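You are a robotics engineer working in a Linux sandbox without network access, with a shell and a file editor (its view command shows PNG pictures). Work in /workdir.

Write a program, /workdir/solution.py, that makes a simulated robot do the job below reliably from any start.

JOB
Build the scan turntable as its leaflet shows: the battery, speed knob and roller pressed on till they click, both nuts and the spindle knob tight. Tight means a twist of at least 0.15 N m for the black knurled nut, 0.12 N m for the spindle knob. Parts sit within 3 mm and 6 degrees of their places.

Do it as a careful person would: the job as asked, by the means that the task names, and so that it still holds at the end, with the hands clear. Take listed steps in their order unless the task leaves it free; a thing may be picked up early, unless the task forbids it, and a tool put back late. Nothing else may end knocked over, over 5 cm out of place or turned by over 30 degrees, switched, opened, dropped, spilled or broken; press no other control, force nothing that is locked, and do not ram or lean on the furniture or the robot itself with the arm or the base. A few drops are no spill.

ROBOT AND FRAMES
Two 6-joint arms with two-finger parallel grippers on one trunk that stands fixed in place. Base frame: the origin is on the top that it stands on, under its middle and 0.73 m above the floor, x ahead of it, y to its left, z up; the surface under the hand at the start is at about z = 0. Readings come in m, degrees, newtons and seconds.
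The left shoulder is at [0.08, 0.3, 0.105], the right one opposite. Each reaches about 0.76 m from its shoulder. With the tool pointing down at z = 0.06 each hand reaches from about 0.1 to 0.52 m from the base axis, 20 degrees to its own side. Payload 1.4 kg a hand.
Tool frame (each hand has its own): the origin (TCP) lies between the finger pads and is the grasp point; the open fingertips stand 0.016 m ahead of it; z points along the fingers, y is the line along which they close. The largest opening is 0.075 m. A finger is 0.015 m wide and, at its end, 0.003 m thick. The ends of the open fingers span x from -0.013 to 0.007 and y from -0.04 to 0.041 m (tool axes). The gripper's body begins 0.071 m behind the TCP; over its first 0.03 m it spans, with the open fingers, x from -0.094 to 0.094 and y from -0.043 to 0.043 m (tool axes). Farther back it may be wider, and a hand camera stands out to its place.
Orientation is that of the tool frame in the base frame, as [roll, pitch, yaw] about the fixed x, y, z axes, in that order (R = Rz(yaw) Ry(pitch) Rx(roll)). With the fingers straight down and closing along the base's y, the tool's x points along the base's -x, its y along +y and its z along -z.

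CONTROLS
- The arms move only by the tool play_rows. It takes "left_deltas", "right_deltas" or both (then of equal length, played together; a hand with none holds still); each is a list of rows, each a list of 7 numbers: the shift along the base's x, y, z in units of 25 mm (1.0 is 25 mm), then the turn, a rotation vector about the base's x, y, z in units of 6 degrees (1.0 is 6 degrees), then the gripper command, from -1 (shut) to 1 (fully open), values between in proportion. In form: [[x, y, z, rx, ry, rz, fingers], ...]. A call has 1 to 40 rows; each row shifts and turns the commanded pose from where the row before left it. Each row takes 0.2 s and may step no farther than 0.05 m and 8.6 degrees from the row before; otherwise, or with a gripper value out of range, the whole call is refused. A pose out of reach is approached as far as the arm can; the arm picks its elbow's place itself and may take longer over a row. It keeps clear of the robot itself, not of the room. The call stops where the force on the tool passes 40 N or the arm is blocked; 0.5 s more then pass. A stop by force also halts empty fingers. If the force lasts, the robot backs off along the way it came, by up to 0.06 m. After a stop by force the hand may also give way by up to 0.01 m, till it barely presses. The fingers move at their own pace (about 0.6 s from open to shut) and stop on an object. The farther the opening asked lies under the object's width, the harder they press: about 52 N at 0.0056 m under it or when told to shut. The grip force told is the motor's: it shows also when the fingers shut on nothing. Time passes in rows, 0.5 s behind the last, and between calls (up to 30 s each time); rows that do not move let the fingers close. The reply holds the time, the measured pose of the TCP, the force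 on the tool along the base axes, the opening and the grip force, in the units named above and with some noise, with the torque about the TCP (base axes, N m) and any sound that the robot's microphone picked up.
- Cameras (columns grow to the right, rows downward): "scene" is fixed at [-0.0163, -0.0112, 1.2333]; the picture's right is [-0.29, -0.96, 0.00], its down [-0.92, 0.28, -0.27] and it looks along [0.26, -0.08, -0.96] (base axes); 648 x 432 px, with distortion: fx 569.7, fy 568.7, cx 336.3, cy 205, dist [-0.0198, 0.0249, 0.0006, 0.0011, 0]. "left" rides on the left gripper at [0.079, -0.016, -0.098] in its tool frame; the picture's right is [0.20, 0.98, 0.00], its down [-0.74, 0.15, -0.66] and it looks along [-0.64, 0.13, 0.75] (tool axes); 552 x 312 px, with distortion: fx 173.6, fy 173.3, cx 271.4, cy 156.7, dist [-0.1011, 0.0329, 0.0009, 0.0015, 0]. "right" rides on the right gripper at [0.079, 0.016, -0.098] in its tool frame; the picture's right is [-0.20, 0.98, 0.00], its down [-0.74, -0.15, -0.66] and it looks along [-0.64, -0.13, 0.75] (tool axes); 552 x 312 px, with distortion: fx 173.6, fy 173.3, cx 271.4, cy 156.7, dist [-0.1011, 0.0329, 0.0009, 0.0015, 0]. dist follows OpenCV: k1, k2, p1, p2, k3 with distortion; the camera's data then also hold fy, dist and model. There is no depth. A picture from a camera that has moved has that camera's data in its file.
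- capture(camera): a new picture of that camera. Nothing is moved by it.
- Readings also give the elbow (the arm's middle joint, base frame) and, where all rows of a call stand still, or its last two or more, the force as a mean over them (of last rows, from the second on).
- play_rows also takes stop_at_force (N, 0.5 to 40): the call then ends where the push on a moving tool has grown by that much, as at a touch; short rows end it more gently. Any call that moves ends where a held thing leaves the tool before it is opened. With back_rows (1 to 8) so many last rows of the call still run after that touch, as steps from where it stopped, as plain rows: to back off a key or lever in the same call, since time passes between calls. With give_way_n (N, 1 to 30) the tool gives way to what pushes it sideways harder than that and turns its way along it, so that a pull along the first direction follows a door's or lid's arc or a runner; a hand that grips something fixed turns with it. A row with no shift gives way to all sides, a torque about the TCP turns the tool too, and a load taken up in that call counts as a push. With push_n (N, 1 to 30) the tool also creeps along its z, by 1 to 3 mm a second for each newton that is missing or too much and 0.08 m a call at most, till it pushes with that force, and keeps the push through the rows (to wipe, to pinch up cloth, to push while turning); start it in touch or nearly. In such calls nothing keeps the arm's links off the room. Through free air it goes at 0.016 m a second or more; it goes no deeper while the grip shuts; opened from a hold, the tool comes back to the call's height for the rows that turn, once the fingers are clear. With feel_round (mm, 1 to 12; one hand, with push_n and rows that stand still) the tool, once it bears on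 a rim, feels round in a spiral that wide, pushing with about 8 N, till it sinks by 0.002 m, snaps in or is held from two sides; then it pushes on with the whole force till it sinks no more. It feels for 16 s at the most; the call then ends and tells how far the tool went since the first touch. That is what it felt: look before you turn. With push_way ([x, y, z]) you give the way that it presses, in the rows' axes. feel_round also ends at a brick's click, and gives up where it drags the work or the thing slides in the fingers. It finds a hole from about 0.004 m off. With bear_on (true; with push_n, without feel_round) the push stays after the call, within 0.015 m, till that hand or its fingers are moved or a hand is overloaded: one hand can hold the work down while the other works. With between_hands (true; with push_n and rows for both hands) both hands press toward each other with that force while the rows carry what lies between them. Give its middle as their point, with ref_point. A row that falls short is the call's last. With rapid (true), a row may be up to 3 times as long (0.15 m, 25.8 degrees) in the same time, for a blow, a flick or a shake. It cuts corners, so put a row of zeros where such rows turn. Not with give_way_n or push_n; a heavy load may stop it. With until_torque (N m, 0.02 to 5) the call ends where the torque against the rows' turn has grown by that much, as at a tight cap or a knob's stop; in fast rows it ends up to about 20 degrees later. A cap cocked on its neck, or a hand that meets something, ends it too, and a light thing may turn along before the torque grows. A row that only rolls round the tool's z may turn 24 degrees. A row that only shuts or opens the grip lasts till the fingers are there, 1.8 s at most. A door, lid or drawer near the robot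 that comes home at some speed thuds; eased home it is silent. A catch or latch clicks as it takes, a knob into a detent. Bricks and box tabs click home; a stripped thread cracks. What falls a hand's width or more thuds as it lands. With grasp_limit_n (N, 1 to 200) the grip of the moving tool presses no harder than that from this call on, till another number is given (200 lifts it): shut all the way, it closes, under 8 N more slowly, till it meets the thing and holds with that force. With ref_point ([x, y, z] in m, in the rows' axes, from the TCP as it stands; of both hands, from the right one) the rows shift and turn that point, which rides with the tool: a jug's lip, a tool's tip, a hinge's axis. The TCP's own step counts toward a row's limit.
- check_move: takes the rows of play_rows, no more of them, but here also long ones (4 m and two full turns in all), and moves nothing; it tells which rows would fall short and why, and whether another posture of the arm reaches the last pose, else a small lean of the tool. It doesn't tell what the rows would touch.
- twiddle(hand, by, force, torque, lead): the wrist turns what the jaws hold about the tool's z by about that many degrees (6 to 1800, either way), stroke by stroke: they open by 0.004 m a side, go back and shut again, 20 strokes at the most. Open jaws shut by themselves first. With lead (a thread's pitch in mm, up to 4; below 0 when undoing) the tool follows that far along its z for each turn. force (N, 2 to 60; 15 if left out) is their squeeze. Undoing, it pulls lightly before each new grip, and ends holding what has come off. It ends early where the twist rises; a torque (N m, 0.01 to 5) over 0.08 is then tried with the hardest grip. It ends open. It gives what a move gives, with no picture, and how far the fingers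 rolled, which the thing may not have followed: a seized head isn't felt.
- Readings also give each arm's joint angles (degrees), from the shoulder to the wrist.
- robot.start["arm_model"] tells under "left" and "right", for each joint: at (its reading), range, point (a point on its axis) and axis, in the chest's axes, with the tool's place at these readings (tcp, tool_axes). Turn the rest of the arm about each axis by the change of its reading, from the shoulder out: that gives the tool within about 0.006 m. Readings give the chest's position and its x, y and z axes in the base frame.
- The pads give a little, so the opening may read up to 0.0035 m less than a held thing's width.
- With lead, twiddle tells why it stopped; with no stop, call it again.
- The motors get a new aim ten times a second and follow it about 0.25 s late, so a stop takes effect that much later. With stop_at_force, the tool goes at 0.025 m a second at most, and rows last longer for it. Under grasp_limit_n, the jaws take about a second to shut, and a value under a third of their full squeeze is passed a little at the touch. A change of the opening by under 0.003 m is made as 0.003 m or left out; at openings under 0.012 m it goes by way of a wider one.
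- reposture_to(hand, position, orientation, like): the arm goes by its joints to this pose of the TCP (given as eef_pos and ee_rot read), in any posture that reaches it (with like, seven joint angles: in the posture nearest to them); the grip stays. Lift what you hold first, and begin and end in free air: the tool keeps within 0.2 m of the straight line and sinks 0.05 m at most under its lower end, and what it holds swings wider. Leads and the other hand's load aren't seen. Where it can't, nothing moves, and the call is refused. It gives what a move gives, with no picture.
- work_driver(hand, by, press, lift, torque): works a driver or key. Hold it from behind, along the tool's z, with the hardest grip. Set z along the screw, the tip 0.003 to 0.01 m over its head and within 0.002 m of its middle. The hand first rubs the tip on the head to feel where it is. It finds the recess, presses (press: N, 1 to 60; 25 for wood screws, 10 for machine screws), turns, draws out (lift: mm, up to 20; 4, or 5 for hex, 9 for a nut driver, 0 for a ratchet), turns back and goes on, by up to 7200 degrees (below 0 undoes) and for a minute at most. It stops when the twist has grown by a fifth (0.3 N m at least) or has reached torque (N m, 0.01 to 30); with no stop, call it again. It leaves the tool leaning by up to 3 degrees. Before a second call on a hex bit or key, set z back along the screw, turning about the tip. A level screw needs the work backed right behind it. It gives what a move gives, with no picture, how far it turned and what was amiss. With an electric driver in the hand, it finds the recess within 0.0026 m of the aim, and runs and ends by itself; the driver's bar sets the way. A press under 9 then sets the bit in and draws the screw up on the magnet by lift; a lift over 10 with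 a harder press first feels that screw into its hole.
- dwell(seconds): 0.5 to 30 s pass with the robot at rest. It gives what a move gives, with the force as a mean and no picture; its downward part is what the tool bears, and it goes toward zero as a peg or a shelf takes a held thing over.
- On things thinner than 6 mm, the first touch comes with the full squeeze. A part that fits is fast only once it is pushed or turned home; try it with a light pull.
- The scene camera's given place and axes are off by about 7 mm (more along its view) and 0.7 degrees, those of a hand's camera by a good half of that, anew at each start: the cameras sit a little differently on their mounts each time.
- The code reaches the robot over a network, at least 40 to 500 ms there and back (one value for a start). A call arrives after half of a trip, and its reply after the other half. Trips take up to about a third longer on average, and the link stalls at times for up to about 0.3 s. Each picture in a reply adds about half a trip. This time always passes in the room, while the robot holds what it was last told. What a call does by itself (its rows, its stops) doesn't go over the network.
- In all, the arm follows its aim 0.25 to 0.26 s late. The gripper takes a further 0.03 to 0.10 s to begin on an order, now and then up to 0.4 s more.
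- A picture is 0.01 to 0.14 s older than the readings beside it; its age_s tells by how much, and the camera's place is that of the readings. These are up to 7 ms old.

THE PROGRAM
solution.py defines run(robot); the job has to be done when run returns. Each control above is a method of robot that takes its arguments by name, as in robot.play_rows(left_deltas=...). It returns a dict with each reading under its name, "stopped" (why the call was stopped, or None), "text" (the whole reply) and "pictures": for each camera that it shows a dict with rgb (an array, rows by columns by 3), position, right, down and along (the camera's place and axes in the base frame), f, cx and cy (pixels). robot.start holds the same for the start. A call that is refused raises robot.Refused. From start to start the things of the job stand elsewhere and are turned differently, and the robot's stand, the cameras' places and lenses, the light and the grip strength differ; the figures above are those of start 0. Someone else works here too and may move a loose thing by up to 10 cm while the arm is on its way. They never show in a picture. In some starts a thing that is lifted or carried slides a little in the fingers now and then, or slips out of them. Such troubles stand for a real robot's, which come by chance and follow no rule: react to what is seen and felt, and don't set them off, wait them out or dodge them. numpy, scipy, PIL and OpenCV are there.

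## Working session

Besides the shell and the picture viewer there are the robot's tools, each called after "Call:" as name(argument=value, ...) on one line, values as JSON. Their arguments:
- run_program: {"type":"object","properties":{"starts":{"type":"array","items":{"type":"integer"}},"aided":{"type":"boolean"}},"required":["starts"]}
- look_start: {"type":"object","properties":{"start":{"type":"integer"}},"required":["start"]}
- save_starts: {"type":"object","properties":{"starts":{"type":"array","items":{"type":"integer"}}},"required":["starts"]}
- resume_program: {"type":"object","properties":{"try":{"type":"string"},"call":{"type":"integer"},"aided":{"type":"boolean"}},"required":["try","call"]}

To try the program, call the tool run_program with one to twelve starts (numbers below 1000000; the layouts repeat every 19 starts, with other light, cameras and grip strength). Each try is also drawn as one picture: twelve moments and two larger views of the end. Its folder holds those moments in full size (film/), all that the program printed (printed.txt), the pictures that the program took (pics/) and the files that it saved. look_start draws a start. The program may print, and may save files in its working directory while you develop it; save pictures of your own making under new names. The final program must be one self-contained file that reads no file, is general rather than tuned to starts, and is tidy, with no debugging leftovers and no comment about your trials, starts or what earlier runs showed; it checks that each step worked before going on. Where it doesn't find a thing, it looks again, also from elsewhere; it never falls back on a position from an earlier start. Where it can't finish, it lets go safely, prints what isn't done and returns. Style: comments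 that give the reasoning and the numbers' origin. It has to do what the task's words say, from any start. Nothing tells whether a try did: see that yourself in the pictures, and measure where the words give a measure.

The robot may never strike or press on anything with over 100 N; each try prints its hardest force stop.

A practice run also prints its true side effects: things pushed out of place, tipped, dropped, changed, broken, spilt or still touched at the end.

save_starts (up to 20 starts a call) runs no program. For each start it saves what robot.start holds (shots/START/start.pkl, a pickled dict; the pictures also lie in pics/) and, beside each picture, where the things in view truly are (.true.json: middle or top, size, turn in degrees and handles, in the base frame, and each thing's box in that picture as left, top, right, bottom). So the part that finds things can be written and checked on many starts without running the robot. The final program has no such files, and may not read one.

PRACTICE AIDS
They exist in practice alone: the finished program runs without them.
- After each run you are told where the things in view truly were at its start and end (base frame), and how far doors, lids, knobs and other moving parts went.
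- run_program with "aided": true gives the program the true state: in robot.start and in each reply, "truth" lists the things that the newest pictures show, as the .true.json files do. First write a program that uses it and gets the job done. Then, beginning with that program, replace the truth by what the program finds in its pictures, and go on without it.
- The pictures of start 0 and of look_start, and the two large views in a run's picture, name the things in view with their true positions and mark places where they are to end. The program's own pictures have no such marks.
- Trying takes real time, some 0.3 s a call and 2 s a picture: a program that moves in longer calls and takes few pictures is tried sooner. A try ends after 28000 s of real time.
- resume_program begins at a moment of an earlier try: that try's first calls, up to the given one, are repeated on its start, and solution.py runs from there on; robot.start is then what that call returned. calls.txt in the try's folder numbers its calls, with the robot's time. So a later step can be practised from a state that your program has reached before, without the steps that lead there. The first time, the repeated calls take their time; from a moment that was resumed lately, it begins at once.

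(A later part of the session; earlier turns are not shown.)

```bash
cd /workdir/dev; cat src/k_job.py
```

```text
# ---------------------------------------------------------------------------
# The job.
# ---------------------------------------------------------------------------

OVER_PARTS = 0.085  # With the TCP this high, the fingers pass over any loose part, wherever it is.


class Job:
    def __init__(self, robot):
        self.robot, self.arms = robot, [Arm(robot, side) for side in ('left', 'right')]
        self.table, self.done = Table(self.arms), 0
        self.hold = self.thread = None  # The part that is being carried, or else screwed down.
        self.sight = None  # The scan of the scene camera's picture before the last move, with the build in it.
        self.slipped = False  # Whether that move let a part slip.
        self.leads = []  # Where it has left a part that had fallen.
        self.scene_error = np.eye(4)  # From where the scene camera is said to be to where it is.

    # Getting about.

    def travel(self, arm, goal):
        """Takes an arm to these joint angles, with the other one parked."""
        for other in self.arms:
            if other is not arm:
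                self.park(other)
        self.cross(arm, goal)

    def cross(self, arm, goal):
        if not arm.reaches(goal, 0):
            raise Setback(f'the {arm.side} arm cannot reach there')
        load = self.hold.load if self.hold and self.hold.arm is arm else np.zeros((0, 3))
        floor = OVER_PARTS + np.max(-load @ arm.tool[2, :3] - 0.02, initial=0)
        way, lack = arm.route(self.table.terrain(arm), goal, load, floor)
        if lack > 3 * MM: say('route lacks', round(lack * 1e3))  # DEV
        if lack > 0.02:
            raise Setback(f'the {arm.side} arm has no clear way')
        arm.bias = arm.bias * np.exp(-length(goal - arm.goal) / (45 * DEG))  # It holds only near where it was learnt.
        arm.follow(way, 0.8 if len(load) else 1.0)

    def park(self, arm):
        if length(arm.goal - PARKED) > 5 * DEG:
            self.cross(arm, PARKED)

    # Looking.

    def overlook(self):
        """A picture of the scene camera, with the arms out of its way."""
        for arm in self.arms:
            self.park(arm)
        view = View(self.robot.capture(camera='scene')['pictures']['scene'])
        view.pose = self.scene_error @ view.told
        return view

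    def outlooks(self):
        """Pictures of the table by the hands, as each raised arm swings over it."""
        for arm in self.arms:
            for swing in 0, 25, 50:
                arm.follow(np.radians([swing, 0, 80, 85, 90, 0]), 1.0)
                yield arm.look()
            arm.follow(PARKED, 1.0)

    def locate_base(self, overview):
        for view in itertools.chain([overview], self.outlooks()):
            base = find_base(self.table.scan(view, with_build=True), Assembly(self.table.fitted))
            if base is not None:
                self.table.base = base
                return
        raise Setback('the base is nowhere to be seen')

    def vantages(self, arm, target, distances, margin):
        """Postures, in random order and above all loose parts, from which a hand looks down at a point."""
        terrain = self.table.terrain(arm, [block((0, 600), (-700, 700), (0, 55))])
        postures, cameras = arm.vantages(terrain, target, distances, margin)
        return RANDOM.permutation(postures[unit(cameras[:, :3, 3] - target)[:, 2] > 0.5])

    def peer(self, target, earlier=()):
        """A picture of a point by the nearer hand that can see it, 35 degrees or more from the earlier ones; or None."""
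        for arm in sorted(self.arms, key=lambda arm: length(arm.link.points[0] - target)):
            postures = self.vantages(arm, target, (0.16, 0.2, 0.25), 0.015)
            fresh = [(joints, eye) for joints, eye in zip(postures, (arm.link.forward(postures) @ arm.mount)[:, :3, 3])
                     if all(unit(eye - target) @ unit(view.eye - target) < np.cos(35 * DEG) for view in earlier)]
            for joints, eye in fresh[:25]:
                if not self.table.build.hides(target[None], eye)[0] and arm.admits(joints, arm.span):
                    self.travel(arm, joints)
                    return arm.look()

    def calibrate(self):
        """Has each hand look at the base from the postures that tell most about the arm's errors."""
        calibration = Calibration(self.arms, self.table.base)
        for arm in self.arms:
            seen = 0
            for _ in range(14):
                # Until the first pictures are in, the hand may be 2 cm from where it is reckoned.
                distances, margin = ((0.25, 0.29, 0.33), 0.03) if seen < 2 else ((0.18, 0.23, 0.29), 0.015)
                postures = self.vantages(arm, raised(self.table.base, 0.03)[:3, 3], distances, margin)[:60]
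                postures = sorted(postures, key=lambda joints: -calibration.gain(arm, joints))
                self.travel(arm, next((joints for joints in postures if arm.admits(joints, arm.span)), PARKED))
                seen += calibration.learn(arm.look())
                self.table.base = calibration.base()
                if seen == 8:
                    break
            else:
                raise Setback(f'the {arm.side} hand does not recognise the base')

    def get_bearings(self):
        """Finds the base and the fixtures, and calibrates the arms and then the scene camera on the base."""
        view = self.overlook()
        self.locate_base(view)
        first = self.table.base
        self.table.chart(view)
        self.calibrate()
        view, base = self.overlook(), self.table.base
        # The scene camera's given pose is off by about 7 mm and 0.7 degrees.
        fit = search_fit(view, BASE, base, spread(8 * MM, 0.7 * DEG, arm=base[:3, 3] - view.eye))
        note('scene', match=fit.match, pose=fit.pose, first=first, base=base)  # DEV
        if fit.match < 0.55 or length(np.subtract(*view.project(np.array([fit.pose, first])[:, :3, 3]))) > 4:
            raise Setback('the base was moved during calibration')
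        self.scene_error = base @ inverse(fit.pose)
        view.pose = self.scene_error @ view.told
        self.table.chart(view)

    def seek_stray(self, kind, lead):
        """Looks from three sides for a part that lies anyhow near this point; tells whether it is there."""
        table, views = self.table, []
        while len(views) < 3 and (view := self.peer(raised(pose(lead), 8 * MM)[:3, 3], views)):
            views.append(view)
            note('peer', kind=kind, cam=view.pose, tool=view.arm.tool, w=view.arm.opening, lead=lead)  # DEV
        if not views:
            return False
        nearby = lambda thing: length(underneath(thing.shape, thing.pose) - lead) < 0.04
        table.loose = [thing for thing in table.loose if not (thing.shape is kind and thing.fallen and nearby(thing))]
        known = [thing for thing in table.loose if thing.worth > SURE or table.trusts(thing) and not nearby(thing)]
        part = find_stray(kind, [Scan(view, table.fixtures) for view in views], table.solids(known), [table.build] + known, lead)
        note('found', kind=kind, pose=part.pose, gain=part.gain, quality=part.quality, known=[(t.shape, t.pose) for t in known])  # DEV
        # A dark part on the dark plate shows by its edges alone, of which 0.55 or more match.
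        if part.gain + part.quality - 0.15 * sum(overlap(part, old) for old in table.mistakes if old.fallen) < 0.55:
            return False
        part.worth = SURE + part.quality
        table.loose = [thing for thing in table.loose if thing in known or not overlap(thing, part)] + [part]
        return True

    def survey(self, kind):
        """Brings the table up to date, and hunts with the hands for a part of this kind if none shows."""
        table, view = self.table, self.overlook()
        earlier, self.sight = self.sight, table.scan(view, with_build=True)
        if Fit(self.sight.view, table.build.shape, table.base, spread(2 * MM, 0.5 * DEG)).match < 0.45:
            self.locate_base(view)
        table.take_stock(view)
        leads = self.leads + (table.leads(kind, self.sight.news(earlier), 3) if self.slipped else [])
        self.leads, self.slipped = [], False
        if any(self.seek_stray(kind, lead) for lead in leads):
            return
        for target in table.hiding_places(kind):
            if closer := self.peer(target):
                table.examine(closer, target)
        if not any(map(table.trusts, table.parts(kind))):
            known = table.solids([thing for thing in table.loose if thing.worth > SURE])
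            signs = self.sight.evidence([colour for _, _, colours in skin(kind) for colour in colours], known)
            any(self.seek_stray(kind, lead) for lead in table.leads(kind, signs, 5))
        if not table.parts(kind):
            raise Setback(f'no loose {kind.name} is to be seen')

    # Handling.

    def pick(self, move):
        arm, part, kind, table = move.arm, move.part, move.part.shape, self.table
        arm.span, rise = min(WIDEST, move.width + move.spare), headroom(kind, part.pose)
        self.travel(arm, arm.lifted(arm.link.inverse(raised(part.pose @ move.grip, rise)), OVER_PARTS))
        arm.learn()
        table.examine(arm.look(), part.pose[:3, 3])
        if part not in table.parts(kind) or part.worth < SURE:
            raise Setback(f'the {kind.name} is not where it was seen')
        terrain = table.terrain(arm, without=part if part.fallen else None)
        if not np.isfinite(tool_costs(arm, terrain, (part.pose @ move.grip)[None], arm.span, rise, 2 * MM)[0]):
            raise Setback(f'there is no room for this grip on the {kind.name}')
        arm.slide(raised(part.pose @ move.grip, rise))
        drift = np.zeros(3)
        for _ in range(3):
            drift = arm.land(raised(part.pose @ move.grip, 0.5 * MM), drift)
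            # The second view comes from another side, and so mends the first one's error in depth.
            view = arm.look()
            fit = search_fit(view, kind, part.pose, part.doubt + spread(0.5 * MM, 0.2 * DEG), table.around(part))
            note('low', kind=kind, cam=view.pose, tool=arm.tool, w=arm.opening, pose=fit.pose, guess=part.pose, match=fit.match)  # DEV
            if fit.match < 0.4:
                raise Setback(f'the {kind.name} is not between the fingers')
            off, part.pose = length(gap(fit.pose, part.pose)[:2]), fit.pose
            if off < 2 * MM:
                break
        arm.set_fingers(0)
        # The pads give by up to 3.5 mm.
        if not -4.5 * MM < arm.opening - move.width < 2.5 * MM:
            arm.set_fingers(move.width + move.spare)
            table.mistakes.append(copy.copy(part))
            raise Setback(f'the fingers did not close on the {kind.name}')
        self.hold = Hold(arm, part)
        table.loose.remove(part)
        arm.rise(15 * MM)
        if not self.hold.measure([table.build]):
            raise Setback(f'the {kind.name} is not in the fingers as it should be')

    def bring(self, place, height=0.0):
        """Takes the held part to this pose, or above it if the TCP is to be at this height."""
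        arm = self.hold.arm
        self.travel(arm, arm.lifted(arm.link.inverse(place @ inverse(self.hold.grip)), height))
        self.hold.check()

    def let_go(self):
        hold, arm, self.hold = self.hold, self.hold.arm, None
        clear = headroom(hold.kind, hold.thing.pose)
        arm.relax()
        arm.set_fingers(hold.width + 12 * MM)
        arm.rise(clear)

    def set_down(self, place):
        arm = self.hold.arm
        self.bring(raised(place, 20 * MM))
        arm.learn()
        self.hold.measure([self.table.build])
        arm.slide(raised(place, 2 * MM) @ inverse(self.hold.grip))
        for _ in range(4):
            if arm.held_up < 4 * MM:
                arm.slide(raised(arm.sent, -4 * MM))
        kind, rest = self.hold.kind, self.hold.thing.pose
        stands = lean_of(place) < 35 * DEG and carry(place, kind.hull)[:, 2].min() < 2 * MM
        self.table.loose.append(Sighting(kind, levelled(rest) if stands else rest, quality=SURE))
        self.let_go()

    def insert(self, step, turn):
        hold, table = self.hold, self.table
        for attempt, tries in enumerate((8, 16)):
            if attempt:  # The part may have shifted in the fingers.
                self.bring(raised(hold.origin, 20 * MM))
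                hold.measure([table.build])
            above = lambda: raised(table.base @ table.place(step, turn), step.top - step.seat + 10 * MM)
            # A first look from above all pins tells whether the base is still where it was.
            self.bring(above(), 0.15)
            table.sight_base(hold.arm.look(), step, hold.thing)
            self.bring(above())
            hold.arm.learn()
            insertion = Insertion(table, hold, step, turn)
            if (attempt or not insertion.in_doubt) and insertion.run(tries):
                return
        raise Setback(f'the {hold.kind.name} does not go into its place')

    def inspect(self, arm, step, turn, height):
        """Looks whether a part sits in its place, at this height: with the hand that has left it, and in
        doubt from elsewhere."""
        table = self.table
        place = lambda base: base @ levelled(table.place(step, turn), height)
        for attempt in range(3):
            view = self.peer(raised(place(table.base), step.kind.height)[:3, 3]) if attempt else arm.look()
            if not view:
                continue
            base = table.sight_base(view, step, Thing(step.kind, place(table.base)))
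            others = [Thing(Assembly(table.fitted), base)]
            seated = Fit(view, step.kind, place(base), spread(0.6 * MM, 1 * DEG), others)
            free = search_fit(view, step.kind, place(base), spread(6 * MM, 3 * DEG), others)
            note('inspect', kind=step.kind, cam=view.pose, tool=view.arm.tool, w=view.arm.opening, pose=seated.pose, off=gap(free.pose, place(base)), match=seated.match, m1=free.match, count=seated.count)  # DEV
            if seated.match > max(0.45, free.match - 0.12):
                return True
        if free.match > 0.75:  # It has stuck on the way.
            table.loose.append(Sighting(step.kind, free.pose))
        else:
            self.leads, self.slipped = [place(table.base)[:3, 3]], True
        return False

    def fit(self, step, turn):
        arm = self.hold.arm
        self.insert(step, turn)
        if step.finish == 'screw':
            self.thread, self.hold = Tightening(self.table, self.hold, step, turn), None
            return self.tighten()
        self.let_go()
        if 'snap' not in arm.sounds and not self.inspect(arm, step, turn, step.seat):
            raise Setback(f'the {step.kind.name} does not sit in its place')
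        self.table.fitted.append(Thing(step.kind, self.table.place(step, turn)))

    def return_to_thread(self, variety):
        """After a setback, takes a hand back over the part that was being screwed down."""
        thread = self.thread
        thread.use(*plan_twist(self.table, self.arms, thread.step, variety))
        arm, tool = thread.arm, thread.tools(0.0)
        arm.span, above = thread.hold.width + SPARE, arm.lifted(arm.link.inverse(tool), tool[2, 3] + 20 * MM)
        self.travel(arm, above)
        if not self.inspect(arm, thread.step, thread.turn, thread.place[2, 3]):
            self.thread = None
            raise Setback(f'the {thread.step.kind.name} has come off its thread')
        self.travel(arm, above)
        thread.sight()

    def tighten(self):
        thread = self.thread
        tight = thread.run()
        self.thread, self.hold = None, thread.hold
        if not tight:
            raise Setback(f'the {thread.step.kind.name} is not on its thread')
        self.let_go()
        self.table.fitted.append(Thing(thread.step.kind, self.table.place(thread.step)))

    def put_back(self):
        """Sets the held part down where it came from.  One that had fallen is rather stood on the nearest bare spot."""
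        arm, hold = self.hold.arm, self.hold
        arm.rise(hold.kind.height + 0.03)
        terrain, origin = self.table.terrain(arm), hold.origin[:3, 3]
        spots = [origin] * int(not astray(hold.origin)) + self.table.bare_spots(terrain, hold.kind, origin)
        for spot in spots:
            places = standing(*spot[:2], yaw_of(hold.origin) + YAWS * DEG)
            costs = tool_costs(arm, terrain, places @ inverse(hold.grip), hold.width + 12 * MM, 0.025)
            if costs.min() < 9:
                return self.set_down(places[np.argmin(costs)])
        self.set_down(hold.origin)

    def recover(self):
        """Sets down what is still held, and brings the hands clear."""
        if self.hold and not self.hold.lost:
            self.put_back()
        self.slipped, self.hold = self.slipped or bool(self.hold), None
        for arm in self.arms:
            if length(arm.goal - PARKED) > 5 * DEG:
                arm.relax()
                arm.set_fingers(max(arm.span, arm.opening + 10 * MM))
                arm.rise(0.03)
                self.park(arm)

    def persist(self, action, tries):
        """Runs an action till it gives True, with the count of the setbacks so far as its argument."""
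        setbacks, tidy = 0, True
        for _ in range(tries):
            try:
                if not tidy:
                    self.recover()
                tidy = True
                if action(setbacks):
                    return
            except (Setback, self.robot.Refused) as setback:
                print(f'Trying anew: {setback}.')
                note('setback', text=str(setback), tb=traceback.format_exc())  # DEV
                setbacks, tidy = setbacks + 1, False
        raise Setback('there were too many setbacks')

    def advance(self, step, setbacks):
        """Makes one move for a step; tells whether that completed it."""
        if self.thread:
            self.return_to_thread(0.4 * setbacks)
            self.tighten()
            return True
        self.survey(step.kind)
        move = plan_move(self.table, self.arms, step, 0.4 * setbacks)
        note('move', kind=step.kind, arm=move.arm.side, cost=move.cost, target=move.target, grip=move.grip, pose=move.part.pose)  # DEV
        fallen = move.part.fallen
        self.leads = [underneath(step.kind, move.part.pose)] * int(fallen)
        self.pick(move)
        self.leads = []
        if move.target is None:
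            self.fit(step, move.turn)
        else:
            self.set_down(move.target)
            self.leads = [underneath(step.kind, move.target)] * int(fallen)  # It may roll, or topple again.
        return move.target is None

    def prepare(self):
        for arm in self.arms:
            arm.follow([arm.lifted(arm.joints, 0.22), PARKED], 1.0)
        self.persist(lambda setbacks: self.get_bearings() or True, 3)

    def work(self, step):
        self.persist(lambda setbacks: self.advance(step, setbacks), 12)

    def run(self):
        try:
            self.prepare()
            for step in STEPS:
                self.work(step)
                self.done += 1
        except Setback as setback:
            print(f'Giving up: {setback}.  Not fitted:', ', '.join(step.kind.name for step in STEPS[self.done:]) + '.')
        self.persist(lambda setbacks: self.recover() or True, 3)


def run(robot):
    Job(robot).run()
```

```bash
cd /workdir/dev; cat src/h_table.py src/i_plan.py
```

```text
# ---------------------------------------------------------------------------
# What is known of the table.
# ---------------------------------------------------------------------------

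MAST = Shape([Cylinder(radius, 0, top, 'dark') for radius, top in ((54, 15), (40, 70), (26, 150))], pitch=9)
LEAFLET = Shape([Box((306, 433), 0, 3, 'white', sign=-1)], pitch=6)
LEANING = pose(0 * UP, about(1, -59 * DEG)) @ pose([0.153, 0, 0])  # A leaflet, from the middle of its foot.
SMALL_PARTS = [kind for kind in KINDS if kind.radius < 0.017]  # From above they look much alike.
SURE = 1.0  # A sighting is worth more than this once a hand's camera has made out its edges.


def find_base(scan, shape):
    """The pose of the base (of this shape, with what is fitted to it), if the view shows it.  Only its
    rings and pins tell one end from the other: 0.76 or more of the edges match, against under 0.5."""
    ahead = lambda p: (p[..., 0] > 0.1) & (p[..., 0] < 0.65) & (np.abs(p[..., 1]) < 0.55)
    doubt = spread([4 * MM, 4 * MM, 8 * MM], [0.7 * DEG, 0.7 * DEG, 4 * DEG])
    fits = [search_fit(scan.view, shape, seen.pose @ standing(0, 0, half), doubt) for half in (0, np.pi)
            for seen in likeliest(scan.search(BASE, standing(0, 0, np.arange(0, 180, 10) * DEG), ahead, 128, 0.25))[:3]]
    best = max(fits, key=lambda fit: fit.match, default=None)
    note('find_base', fits=[(f.match, f.pose) for f in fits])  # DEV
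    return levelled(best.pose) if best and best.match > 0.55 else None


def find_leaflets(view, base):
    """The room that the leaflets take, in strips: ours stands behind the base, the neighbour's to its left."""
    strips, guess = [], standing(base[0, 3] + 0.14, base[1, 3])
    for doubt in spread([0.03, 0.05, MM], [0.1 * DEG, DEG, 2 * DEG]), spread([4 * MM, 0.04, MM], [0.1 * DEG, DEG, DEG]):
        fit = max((search_fit(view, LEAFLET, guess @ LEANING, doubt) for _ in range(3)), key=lambda f: f.match)
        # One that is not made out is given more room.
        place, spare = (fit.pose, 6) if fit.match > 0.5 else (guess @ LEANING, 30)
        strips += [carry(place, block((x, x + 10), (-216 - spare, 216 + spare), (-3, spare))) for x in range(-153, 153, 10)]
        guess = place @ inverse(LEANING) @ pose([0, 0.67, 0])
    return strips


def find_rack(scan, base):
    """The wooden rack's outline, as a flat piece; it is 15 mm thick."""
    rows, columns = np.nonzero(ndimage.binary_opening(length((scan.tones - TONES['wood']) * TONE_WEIGHTS) < 0.55, iterations=2))
    points = scan.view.on_plane(np.c_[columns, rows], 15 * MM) if len(rows) else np.zeros((0, 3))
    points = points[(np.abs(points[:, 0] - 0.35) < 0.3) & (np.abs(points[:, 1] - base[1, 3]) < 0.45)]
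    if len(points) < 100:
        return []
    points = points[length(points - np.median(points, 0)) < 0.11]
    corners = cv2.boxPoints(cv2.minAreaRect(points[:, :2].astype(np.float32)))
    return [np.array([[*corner, z] for corner in corners for z in (0, 15 * MM)])]


class Table:
    """The base's pose, what is fitted to it (in its frame), the loose things, and what stands fixed."""

    def __init__(self, arms):
        self.arms, self.base = arms, None
        self.fitted, self.loose = [Thing(BASE, np.eye(4))], []
        self.fixtures, self.rack, self.clutter = MAST.pieces, [], []
        self.overview = None  # The scan of the scene camera's last picture.
        self.mistakes = []    # Sightings that a closer look did not bear out.

    @property
    def build(self):
        return Thing(Assembly(self.fitted), self.base)

    def chart(self, view):
        """Finds the fixtures in a picture of the scene camera.  The wall is where the mat ends."""
        self.fixtures = MAST.pieces + find_leaflets(view, self.base)
        scan = self.scan(view)
        wall = view.on_plane(np.argwhere(ndimage.binary_opening(scan.mat, iterations=4))[::20, ::-1])[:, 0].max()
        self.fixtures.append(block((max(wall, self.base[0, 3] + 0.25) / MM, 900), (-900, 900), (0, 600)))
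        self.rack = find_rack(scan, self.base)

    def scan(self, view, with_build=False):
        """A scan in which the robot and the fixtures are left out, and mostly the build and the rack too."""
        robot = [piece for arm in self.arms for piece in arm.pieces(arm is not view.arm)]
        return Scan(view, self.fixtures + robot + ([] if with_build else self.build.pieces + self.rack))

    def terrain(self, arm, extra=(), without=None):
        """All that is in this arm's way, with the other arm as a column where it is parked.  Beyond
        our share of the table the neighbour's things are not told apart."""
        y = 300 if arm.side == 'right' else -300
        others = [block((10, 110), (y - 50, y + 50), (0, 450)), block((150, 700), (self.base[1, 3] / MM + 560, 900), (0, 90))]
        things = [piece for thing in [self.build] + self.loose if thing is not without for piece in thing.pieces]
        return Terrain(self.fixtures + self.rack + self.clutter + things + others + list(extra))

    def is_ours(self, points):
        return (points[..., 0] > 0.02) & (points[..., 0] < 0.72) & (np.abs(points[..., 1] - self.base[1, 3]) < 0.56)

    def needed(self, kind):
        return sum(step.kind is kind for step in STEPS) - sum(thing.shape is kind for thing in self.fitted)

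    def foreign(self, place):
        """A malus for what lies well beyond the yellow line, 0.35 m left of the base, where the neighbour's things are."""
        return 4 * np.clip(place[1, 3] - self.base[1, 3] - 0.38, 0, 0.1)

    def trusts(self, thing):
        return thing.worth > 0.6 and not (thing.shape in SMALL_PARTS and self.foreign(thing.pose))

    def parts(self, kind):
        """The loose things that are taken for the parts of this kind, the likeliest first."""
        alike = [thing for thing in self.loose if thing.shape is kind and thing.worth > 0.2]
        return sorted(alike, key=lambda thing: (not self.trusts(thing), -thing.worth))[:self.needed(kind)]

    def take_in(self, scan, wanted):
        """Where `wanted` holds, forgets the things that are gone and searches by colour for the kinds
        that are not yet accounted for.  Gives the new sightings."""
        self.loose = [thing for thing in self.loose if not (wanted(thing.pose[:3, 3]) and scan.lacks(thing))]
        kinds = [kind for kind in KINDS if self.needed(kind)
                 > sum(part.worth > SURE and self.trusts(part) for part in self.parts(kind))]
        new = []
        for seen in likeliest([seen for kind in kinds for seen in scan.search(kind, kind.upright, wanted)]):
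            mistaken = sum(old.shape is seen.shape and overlap(old, seen) for old in self.mistakes)
            seen.worth = max(0.01, seen.quality - 0.3 * mistaken - self.foreign(seen.pose))
            rivals = [thing for thing in self.loose if overlap(thing, seen)]
            if all(thing.worth < seen.worth for thing in rivals) and not overlap(seen, Thing(BASE, self.base)):
                self.loose = [thing for thing in self.loose if thing not in rivals] + [seen]
                new.append(seen)
        return new

    def take_stock(self, view):
        """Brings all that is loose up to date from a picture of the scene camera."""
        self.overview = self.scan(view)
        self.take_in(self.overview, self.is_ours)
        self.clutter = [piece for piece in self.overview.strangers(self.loose) if self.is_ours(piece.mean(0))]
        note('stock', cam=view.pose, loose=[(t.shape, t.pose, t.worth) for t in self.loose], clutter=[c.mean(0) for c in self.clutter])  # DEV

    def identify(self, scan, thing):
        """Tells by its edges and colours in a hand's picture what a thing is, and just where.  The right
        kind has 0.6 to 0.95 of its edges matched."""
        view, others, options = scan.view, self.around(thing), []
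        if len(view.edge_marks(thing.shape, thing.pose, others)[0]) < 0.5 * len(thing.edges(view.eye)):
            return
        if astray(thing.pose):  # Its colours have been weighed already.
            fit = search_fit(view, thing.shape, thing.pose, thing.doubt + spread(1.5 * MM, 2 * DEG), others)
            note('ident2', kind=thing.shape, match=fit.match, pose=fit.pose, guess=thing.pose, cam=view.pose, tool=view.arm.tool, w=view.arm.opening)  # DEV
            return self.confirm(thing, thing.shape, fit, fit.match > 0.42)
        for kind in SMALL_PARTS if thing.shape in SMALL_PARTS else [thing.shape]:
            doubt = spread(np.array([5, 5, 0.8]) * MM, np.array([0.3, 0.3, 0.01 if kind.period == 15 else 9]) * DEG)
            guess = levelled(thing.pose)
            # Prints and shadows have edges too, so the place that the colours suggest is tried as well.
            fits = [search_fit(view, kind, guess, doubt, others)]
            fits += [Fit(view, kind, guess, doubt, others, start=seen.pose) for seen in scan.match(kind, guess, 12)]
            for fit in fits:
                colour = max([-0.5] + [seen.quality for seen in scan.match(kind, fit.pose, 2)])
                options.append((fit.match + colour + 0.1 * (kind is thing.shape), kind, fit))
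        score, kind, fit = max(options, key=lambda option: option[0])
        note('ident', was=thing.shape, worth=thing.worth, kind=kind, score=score, match=fit.match, pose=fit.pose, guess=thing.pose, cam=view.pose, tool=view.arm.tool, w=view.arm.opening)  # DEV
        self.confirm(thing, kind, fit, min(fit.match, score - 0.15) > 0.58)

    def confirm(self, thing, kind, fit, holds):
        """Takes a thing to be of this kind and where this fit has it, or else to be a mistake."""
        if holds:
            thing.shape, thing.pose, thing.doubt = kind, fit.pose, fit.doubt
            thing.worth = SURE + fit.match - self.foreign(fit.pose)
            self.loose = [other for other in self.loose if other is thing or not overlap(other, thing)]
            self.clutter = [piece for piece in self.clutter if length(piece.mean(0) - fit.pose[:3, 3]) > kind.radius + 0.02]
        else:
            thing.worth = 0.0
            self.mistakes.append(copy.copy(thing))

    def examine(self, view, centre):
        """Brings the things around a point up to date from a hand's picture: colours propose, edges confirm."""
        scan = self.scan(view)
        wanted = lambda points: (length(points[..., :2] - centre[:2]) < 0.12) & self.is_ours(points)
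        for thing in [thing for thing in self.loose if wanted(thing.pose[:3, 3])]:
            self.identify(scan, thing)
        for thing in self.take_in(scan, wanted):
            self.identify(scan, thing)

    def blind_spots(self):
        """The points of the table at which the overview shows neither the mat nor a known thing, amid most others first."""
        view, terrain = self.overview.view, self.terrain(self.arms[0])
        points = np.array([[x, self.base[1, 3] + y, 0] for x in np.arange(0.06, 0.57, 0.03) for y in np.arange(-0.42, 0.43, 0.03)])
        mat = sample(grown(self.overview.mat, 4).astype(np.uint8), view.project(points))
        points = points[~(view.shows(view.project(points)) & (mat > 0)) & [terrain.is_bare(point, 0.02) for point in points]]
        return sorted(points, key=lambda point: -np.sum(length(points - point) < 0.08))

    def hiding_places(self, kind):
        """Where to look for a part till one is found: at all that has not been made out, and where the
        overview is blind.  Only then will one do that lies near the neighbour's things; else look all over."""
        unsure = [thing for thing in self.parts(kind) + self.loose if thing.worth < SURE]
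        near = [thing.pose[:3, 3] for thing in unsure if not self.trusts(thing)] + [piece.mean(0) for piece in self.clutter]
        near += self.blind_spots() + [piece.mean(0) for piece in self.rack] + [thing.pose[:3, 3] for thing in unsure]
        grid = [np.array([x, self.base[1, 3] + y, 0]) for x in (0.08, 0.22, 0.36, 0.5) for y in np.arange(-0.45, 0.5, 0.15)]
        visited = []
        for places, will_do in (([place for place in near if not self.foreign(pose(place))], self.trusts),
                                (near + grid, lambda part: part.worth > 0.6)):
            for place in places:
                if any(map(will_do, self.parts(kind))):
                    return
                if all(length((place - other)[:2]) > 0.09 for other in visited):
                    visited.append(place)
                    yield place * [1, 1, 0]

    def solids(self, things):
        """The convex pieces of the build, the rack and these things, with their colours."""
        things = [Thing(thing.shape, self.base @ thing.pose) for thing in self.fitted] + things
        return [(piece, solid.colour) for thing in things for piece, solid in zip(thing.pieces, thing.shape.solids)] + [
            (piece, 'wood') for piece in self.rack]

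    def leads(self, kind, signs, count):
        """The points on the table or the build about which the scene camera shows most signs of a part, the plainest first."""
        view, build = self.overview.view, Terrain(self.build.pieces + self.rack)
        outline = cv2.convexHull(np.argwhere(ndimage.binary_opening(self.overview.mat, iterations=4))[:, ::-1].astype(np.int32))
        blur = 0.6 * max(kind.radius, kind.height / 2) * view.focus[0] / view.eye[2]
        signs = cv2.GaussianBlur(np.maximum(signs, 0) * cv2.fillConvexPoly(0 * signs, outline, 1), (0, 0), blur)
        pixels = np.argwhere((signs == cv2.dilate(signs, np.ones((15, 15)))) & (signs > 0.01))[:, ::-1]
        leads, heights = [], np.arange(0.1, -MM, -0.5 * MM)
        for pixel in sorted(pixels, key=lambda pixel: -signs[pixel[1], pixel[0]]):
            ray = np.linspace(view.on_plane(pixel, heights[0]), view.on_plane(pixel, heights[-1]), len(heights))
            leads.append(ray[np.argmax(build.distance(ray) == 0)])
        return [lead for lead in leads if self.is_ours(lead) and not self.foreign(pose(lead))][:count]

    def bare_spots(self, terrain, kind, near):
        """Spots between the robot and the leaflet where a part can stand well clear of all else, nearest first."""
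        spots = [np.array([x, y, 0]) for x in np.arange(0.18, 0.47, 0.035) for y in np.arange(-0.42, 0.3, 0.035)]
        spots = [spot for spot in spots if spot[1] < self.base[1, 3] + 0.3 and terrain.is_bare(spot, kind.radius + 0.018)
                 and all(length((spot - arm.link.points[0])[:2]) > 0.17 for arm in self.arms)
                 and self.overview.is_bare(Thing(kind, pose(spot)), 0.9)]
        return sorted(spots, key=lambda spot: length(spot - near))

    def around(self, part):
        """The things that may hide some of a part."""
        return [self.build] + [other for other in self.loose if other is not part
                               and length(other.pose[:3, 3] - part.pose[:3, 3]) < other.shape.radius + 0.1]

    def host(self, step):
        return next(thing for thing in self.fitted if thing.shape is (step.host or BASE))

    def place(self, step, turn=0.0):
        """Pose of the step's part in the base's frame, once it is fitted."""
        return levelled(self.host(step).pose @ standing(*step.at, turn), step.seat)

    def sight_base(self, view, step, part):
        """The base's pose as this view shows it, with `part` in front; brings the step's host up to date.
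        This pose shares the calibration's errors with all else in the view, so they drop out."""
        build = self.build
        away = self.base[:3, 3] - view.eye
        fit = Fit(view, build.shape, self.base, spread(1.5 * MM, 0.4 * DEG, arm=away), [part])
        if fit.count < 100:  # So little of it tells nothing.
            return self.base
        if fit.match < 0.6:  # The base may have been pushed.
            doubt = spread(1 * MM, 0.3 * DEG, arm=away) + spread([6 * MM, 6 * MM, 0], [0, 0, 3 * DEG])
            fit = max(fit, search_fit(view, build.shape, self.base, doubt, [part]), key=lambda f: f.match)
        note('base', cam=view.pose, tool=view.arm.tool, w=view.arm.opening, pose=fit.pose, match=fit.match, count=fit.count, fitted=[(t.shape, t.pose) for t in self.fitted], part=(part.shape, part.pose))  # DEV
        if fit.match < (0.35 if length(gap(fit.pose, self.base)[:3]) < 5 * MM else 0.65):
            raise Setback('the base is not where it was')
        self.base = levelled(fit.pose)
        if step.host:
            self.sight_host(view, step, part, fit.pose)
        return fit.pose

    def sight_host(self, view, step, part, base):
        """A host has some play in its seat; the platter turns at a touch, with the pegs that are on it."""
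        host = self.host(step)
        riders = [thing for thing in self.fitted if thing.shape in (step.host, step.kind)]
        rig, guess = Assembly(Thing(t.shape, inverse(host.pose) @ t.pose) for t in riders), base @ host.pose
        others = [part] + [Thing(t.shape, base @ t.pose) for t in self.fitted if t not in riders]
        turns = np.arange(-15, 16, 3) if step.host is PLATTER else np.zeros(1)
        doubt = spread([0.4 * MM, 0.4 * MM, 0.2 * MM], np.array([0.1, 0.1, 1 + turns.std()]) * DEG)
        seen = max((Fit(view, rig, guess, doubt, others, start=start) for start in guess @ standing(0, 0, turns * DEG)),
                   key=lambda fit: fit.match)
        if seen.match > 0.45:
            change = levelled(inverse(base) @ seen.pose, host.pose[2, 3]) @ inverse(host.pose)
            for thing in riders:
                thing.pose = change @ thing.pose


# ---------------------------------------------------------------------------
# Choosing the arm and the grip.  A grip is a yaw and a tilt of the tool in the part's frame; the
# tilt is about the line along which the fingers close, and lets the arm reach farther.
# ---------------------------------------------------------------------------

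YAWS = np.arange(0, 360, 15)
TILTS = np.array([-30, -20, -10, 0, 6, 12, 18, 24, 30, 36, 45, 54])
TIP_BALLS = 40   # So many of the hand's balls fill the fingers' ends.
SPARE = 18 * MM  # The fingers come down this much wider open than a part is.


def grip_pose(kind, yaw, tilt):
    rotation = about(2, yaw * DEG) @ about(1, -tilt * DEG) @ TOOL_DOWN
    return pose(kind.level * UP - rotation @ PINCH, rotation)


def headroom(kind, place):
    """The rise from a grip that brings the fingertips 12 mm above the part."""
    return carry(place, kind.hull)[:, 2].max() - carry(place, kind.level * UP[None])[0, 2] + 17 * MM


def tool_costs(arm, terrain, tools, opening, rise, leeway=0.0):
    """How awkward each pose of the tool is; infinite where it, or the pose `rise` above it, won't do.
    A pose that was chosen before is given some `leeway`, for what a closer look has shifted."""
    low, high = arm.link.inverse(tools), arm.link.inverse(raised(tools, rise))
    room = np.minimum(arm.link.room(low), arm.link.room(high))
    slack = 1000 * leeway * DEG
    fine, costs = room > 3 * DEG - slack, np.full(room.shape, np.inf)
    if fine.any():
        clear = arm.clearances(terrain, low[fine], min(opening, WIDEST))
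        tips, rest = clear[:, :TIP_BALLS].min(1), clear[:, TIP_BALLS:].min(1)
        lean, bend = np.pi - lean_of(tools[fine]), arm.bend(high[fine])
        # The elbow should be neither nearly straight nor near 140 degrees, where the arm meets itself.
        cost = (np.exp(-tips / (3 * MM)) + 3 * np.exp(-rest / (6 * MM)) + 2 * np.exp(-room[fine] / (8 * DEG))
                + ((lean - 10 * DEG) / (22 * DEG)) ** 2 + np.exp((low[fine][:, 2] - 138 * DEG) / (5 * DEG))
                + 0.5 * np.exp((STRAIGHT - bend) / (10 * DEG)))
        costs[fine] = np.where((tips > -1 * MM - leeway) & (rest > 3 * MM - leeway) & (bend > 25 * DEG - 3 * slack), cost, np.inf)
    return costs


def grip_costs(arm, terrain, kind, place, rise=None, spare=SPARE):
    """Costs of all grips (by tilt and yaw) on a part at this place."""
    tools = place @ grip_pose(kind, *np.meshgrid(YAWS, TILTS))
    return tool_costs(arm, terrain, tools, max(kind.grips.values()) + spare, rise or headroom(kind, place))


def place_costs(arm, terrain, step, place):
    costs = grip_costs(arm, terrain, step.kind, place, step.top - step.seat + 13 * MM, 8 * MM)
    if step.finish == 'screw':
        # A thread takes few strokes only if the hand has room to turn both ways.
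        fine = np.isfinite(costs)
        strokes = sum(np.logical_and.accumulate([np.roll(fine, way * i, 1) for i in range(1, 6)]).sum(0) for way in (-1, 1))
        costs = np.where(strokes >= 3, costs + 8 / np.maximum(strokes, 1), np.inf)
    return costs


def carry_costs(kind, here, there):
    """Costs of taking a part between two places, by its turn on the way, the tilt and the grip's yaw."""
    allowed = np.where(np.isin(YAWS, list(kind.grips)), 0, np.inf)
    return np.array([here + allowed + np.roll(there, -i, 1) for i in range(len(YAWS))])


class Move:
    """Taking a part by a grip and turning it by `turn`: to its place, or to a `spot` on the table
    from which a better grip or the other arm can take it there.  Then `target` is its pose at that spot."""
    spare = SPARE

    def __init__(self, arm, part, costs, spot=None, extra=0.0):
        self.arm, self.part, self.spot, self.costs = arm, part, spot, costs + extra
        self.choose()

    def choose(self):
        turn_index, *self.index = np.unravel_index(np.argmin(self.costs), self.costs.shape)
        tilt, yaw = TILTS[self.index[0]], YAWS[self.index[1]]
        self.cost, self.turn = self.costs.min(), YAWS[turn_index] * DEG
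        self.grip, self.width = grip_pose(self.part.shape, yaw, tilt), self.part.shape.grips.get(yaw)
        self.target = None if self.spot is None else standing(*self.spot[:2], self.turn)

    def rule_out(self, other):
        """Drops the grip of another move, which the robot won't make, and doubts those near it."""
        if self.arm is other.arm and self.part is other.part:
            tilt, yaw = other.index
            apart = np.hypot((TILTS[:, None] - TILTS[tilt]) / 12, wrapped(YAWS - YAWS[yaw], 360) / 30)
            self.costs = self.costs + np.where(apart > 0, 0.5 * np.exp(-apart ** 2), np.inf)


def plan_twist(table, arms, step, variety):
    """The arm and the grip with which to go on screwing down a part that has been let go."""
    costs = np.array([place_costs(arm, table.terrain(arm), step, table.base @ table.place(step)) for arm in arms])
    side, tilt, yaw = np.unravel_index(np.argmin(costs + variety * RANDOM.random(costs.shape)), costs.shape)
    return arms[side], grip_pose(step.kind, YAWS[yaw], TILTS[tilt])


def plan_move(table, arms, step, variety):
    """The best next move for a step.  `variety` adds random costs, so that a retry goes another way."""
    kind, place = step.kind, table.base @ table.place(step)
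    parts = [part for part in table.parts(kind) if table.trusts(part)] or table.parts(kind)[:1]
    noise = lambda: variety * RANDOM.random((len(TILTS), len(YAWS))) + variety * RANDOM.random()
    fallen = next((part for part in parts if part.fallen), None)
    # A fallen part comes first, as it may be in the way.  The large ones fit best straight from where they lean.
    if fallen and (kind.radius < 0.04 or lean_of(fallen.pose) > 30 * DEG):
        return plan_righting(table, arms, fallen, variety)
    terrains = {arm: table.terrain(arm, without=fallen) for arm in arms}
    ends = {arm: place_costs(arm, terrains[arm], step, place) + noise() for arm in arms}
    picks = {(arm, part): grip_costs(arm, terrains[arm], kind, part.pose) + noise() for arm in arms for part in parts}
    same = np.where(YAWS % kind.period == 0, 0, np.inf)[:, None, None]
    moves = [Move(arm, part, carry_costs(kind, costs, ends[arm]) + same) for (arm, part), costs in picks.items()]
    detour = 2.5  # What setting a part down and taking it again costs by itself.
    if min(move.cost for move in moves) > 2 + detour:
        for spot in table.bare_spots(terrains[arms[0]], kind, place[:3, 3] * [0.7, 0.7, 0])[:40:2]:
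            there = {arm: grip_costs(arm, terrains[arm], kind, pose(spot)) for arm in arms}
            onward = np.array([min((carry_costs(kind, np.roll(there[arm], -i, 1), ends[arm]) + same).min() for arm in arms)
                               for i in range(len(YAWS))])
            moves += [Move(arm, part, carry_costs(kind, costs, there[arm]) + onward[:, None, None], spot, detour)
                      for (arm, part), costs in picks.items()]
    for margin in 10 * MM, 2 * MM:
        left = [copy.copy(move) for move in moves]
        for _ in range(60):
            best = min(left, key=lambda move: move.cost)
            if not np.isfinite(best.cost):
                break
            if best.arm.admits(best.arm.link.inverse(best.part.pose @ best.grip), min(best.width + SPARE, WIDEST), margin):
                return best
            for move in left:
                move.rule_out(best)
            for move in left:
                move.choose()
    raise Setback(f'no grip takes the {kind.name} to its place')


Righting = collections.namedtuple('Righting', 'cost arm part grip width spare target')


def plan_righting(table, arms, part, variety):
    """The best move for a part that has fallen.  It is gripped with the fingers closing level, and the hand
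    pitches about that line till it stands; if no arm can, it is first laid down at a handier spot and heading."""
    kind, terrains = part.shape, {arm: table.terrain(arm, without=part) for arm in arms}
    yaws, tilts, widest = list(kind.grips), np.arange(-128, 129, 4), max(kind.grips.values())
    spots = table.bare_spots(table.terrain(arms[0]), kind, np.array([0.3, table.base[1, 3], 0]))
    sites = np.array([standing(*spot[:2], YAWS * DEG) for spot in spots[:60:1 + len(spots) // 30]]).reshape(-1, 4, 4)
    if not spots:
        raise Setback(f'there is no room to stand the {kind.name} up')
    if kind.period == 15:  # A round part may be thought of as turned so that a grip is just level.
        part.pose = part.pose @ standing(0, 0, np.arctan2(part.pose[2, 1], part.pose[2, 0]))

    @functools.lru_cache(None)
    def landings(arm, yaw, tilt, lean):
        places = sites @ kind.resting(yaw, lean)
        costs = tool_costs(arm, terrains[arm], places @ grip_pose(kind, yaw, tilt), widest + SPARE, 25 * MM)
        return sorted(zip(costs + variety * RANDOM.random(len(costs)), places), key=lambda landing: landing[0])

    def moves(place, leans, count):
        tools = place @ grip_pose(kind, *np.meshgrid(yaws, tilts))
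        for arm, spare in itertools.product(arms, (SPARE, SPARE / 2)):  # It may lie close to something.
            costs = tool_costs(arm, terrains[arm], tools, widest + spare, headroom(kind, place))
            costs += (tools[..., 2, 1] / 0.1) ** 2 + SPARE / spare + variety * RANDOM.random(costs.shape)
            for (tilt, row), lean in itertools.product(zip(tilts, costs), leans):
                yaw = yaws[np.argmin(row)]
                if row.min() < 12 and abs(tilt - lean) < 65:
                    yield from (Righting(row.min() + cost + (wrapped(lean, 90) / 25) ** 2, arm, part, grip_pose(kind, yaw, tilt),
                                         kind.grips[yaw], spare, target) for cost, target in landings(arm, yaw, tilt, lean)[:count])

    def admitted(options):
        for move in sorted(options, key=lambda move: move.cost)[:40]:
            ends = move.arm.link.inverse(np.array([part.pose, move.target]) @ move.grip)
            if move.cost < 30 and all(move.arm.admits(joints, move.width + move.spare, 4 * MM) for joints in ends):
                return move

    best = None if part.upside_down else admitted(moves(part.pose, kind.tips, 2))
    if best is None or best.cost > 13:
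        laid = [move for move in moves(part.pose, (-90, 90), len(sites)) if move.cost < 10 + 6 * part.upside_down]
        truly = kind.flip if part.upside_down else np.eye(4)
        onward = lambda move: min((later.cost for later in moves(move.target @ truly, kind.tips, 1)), default=np.inf)
        best = admitted([best] * bool(best) + [laid[i]._replace(cost=laid[i].cost + onward(laid[i]))
                                               for i in RANDOM.permutation(len(laid))[:80]])
    if best is None:
        raise Setback(f'the fallen {kind.name} cannot be gripped')
    return best
```

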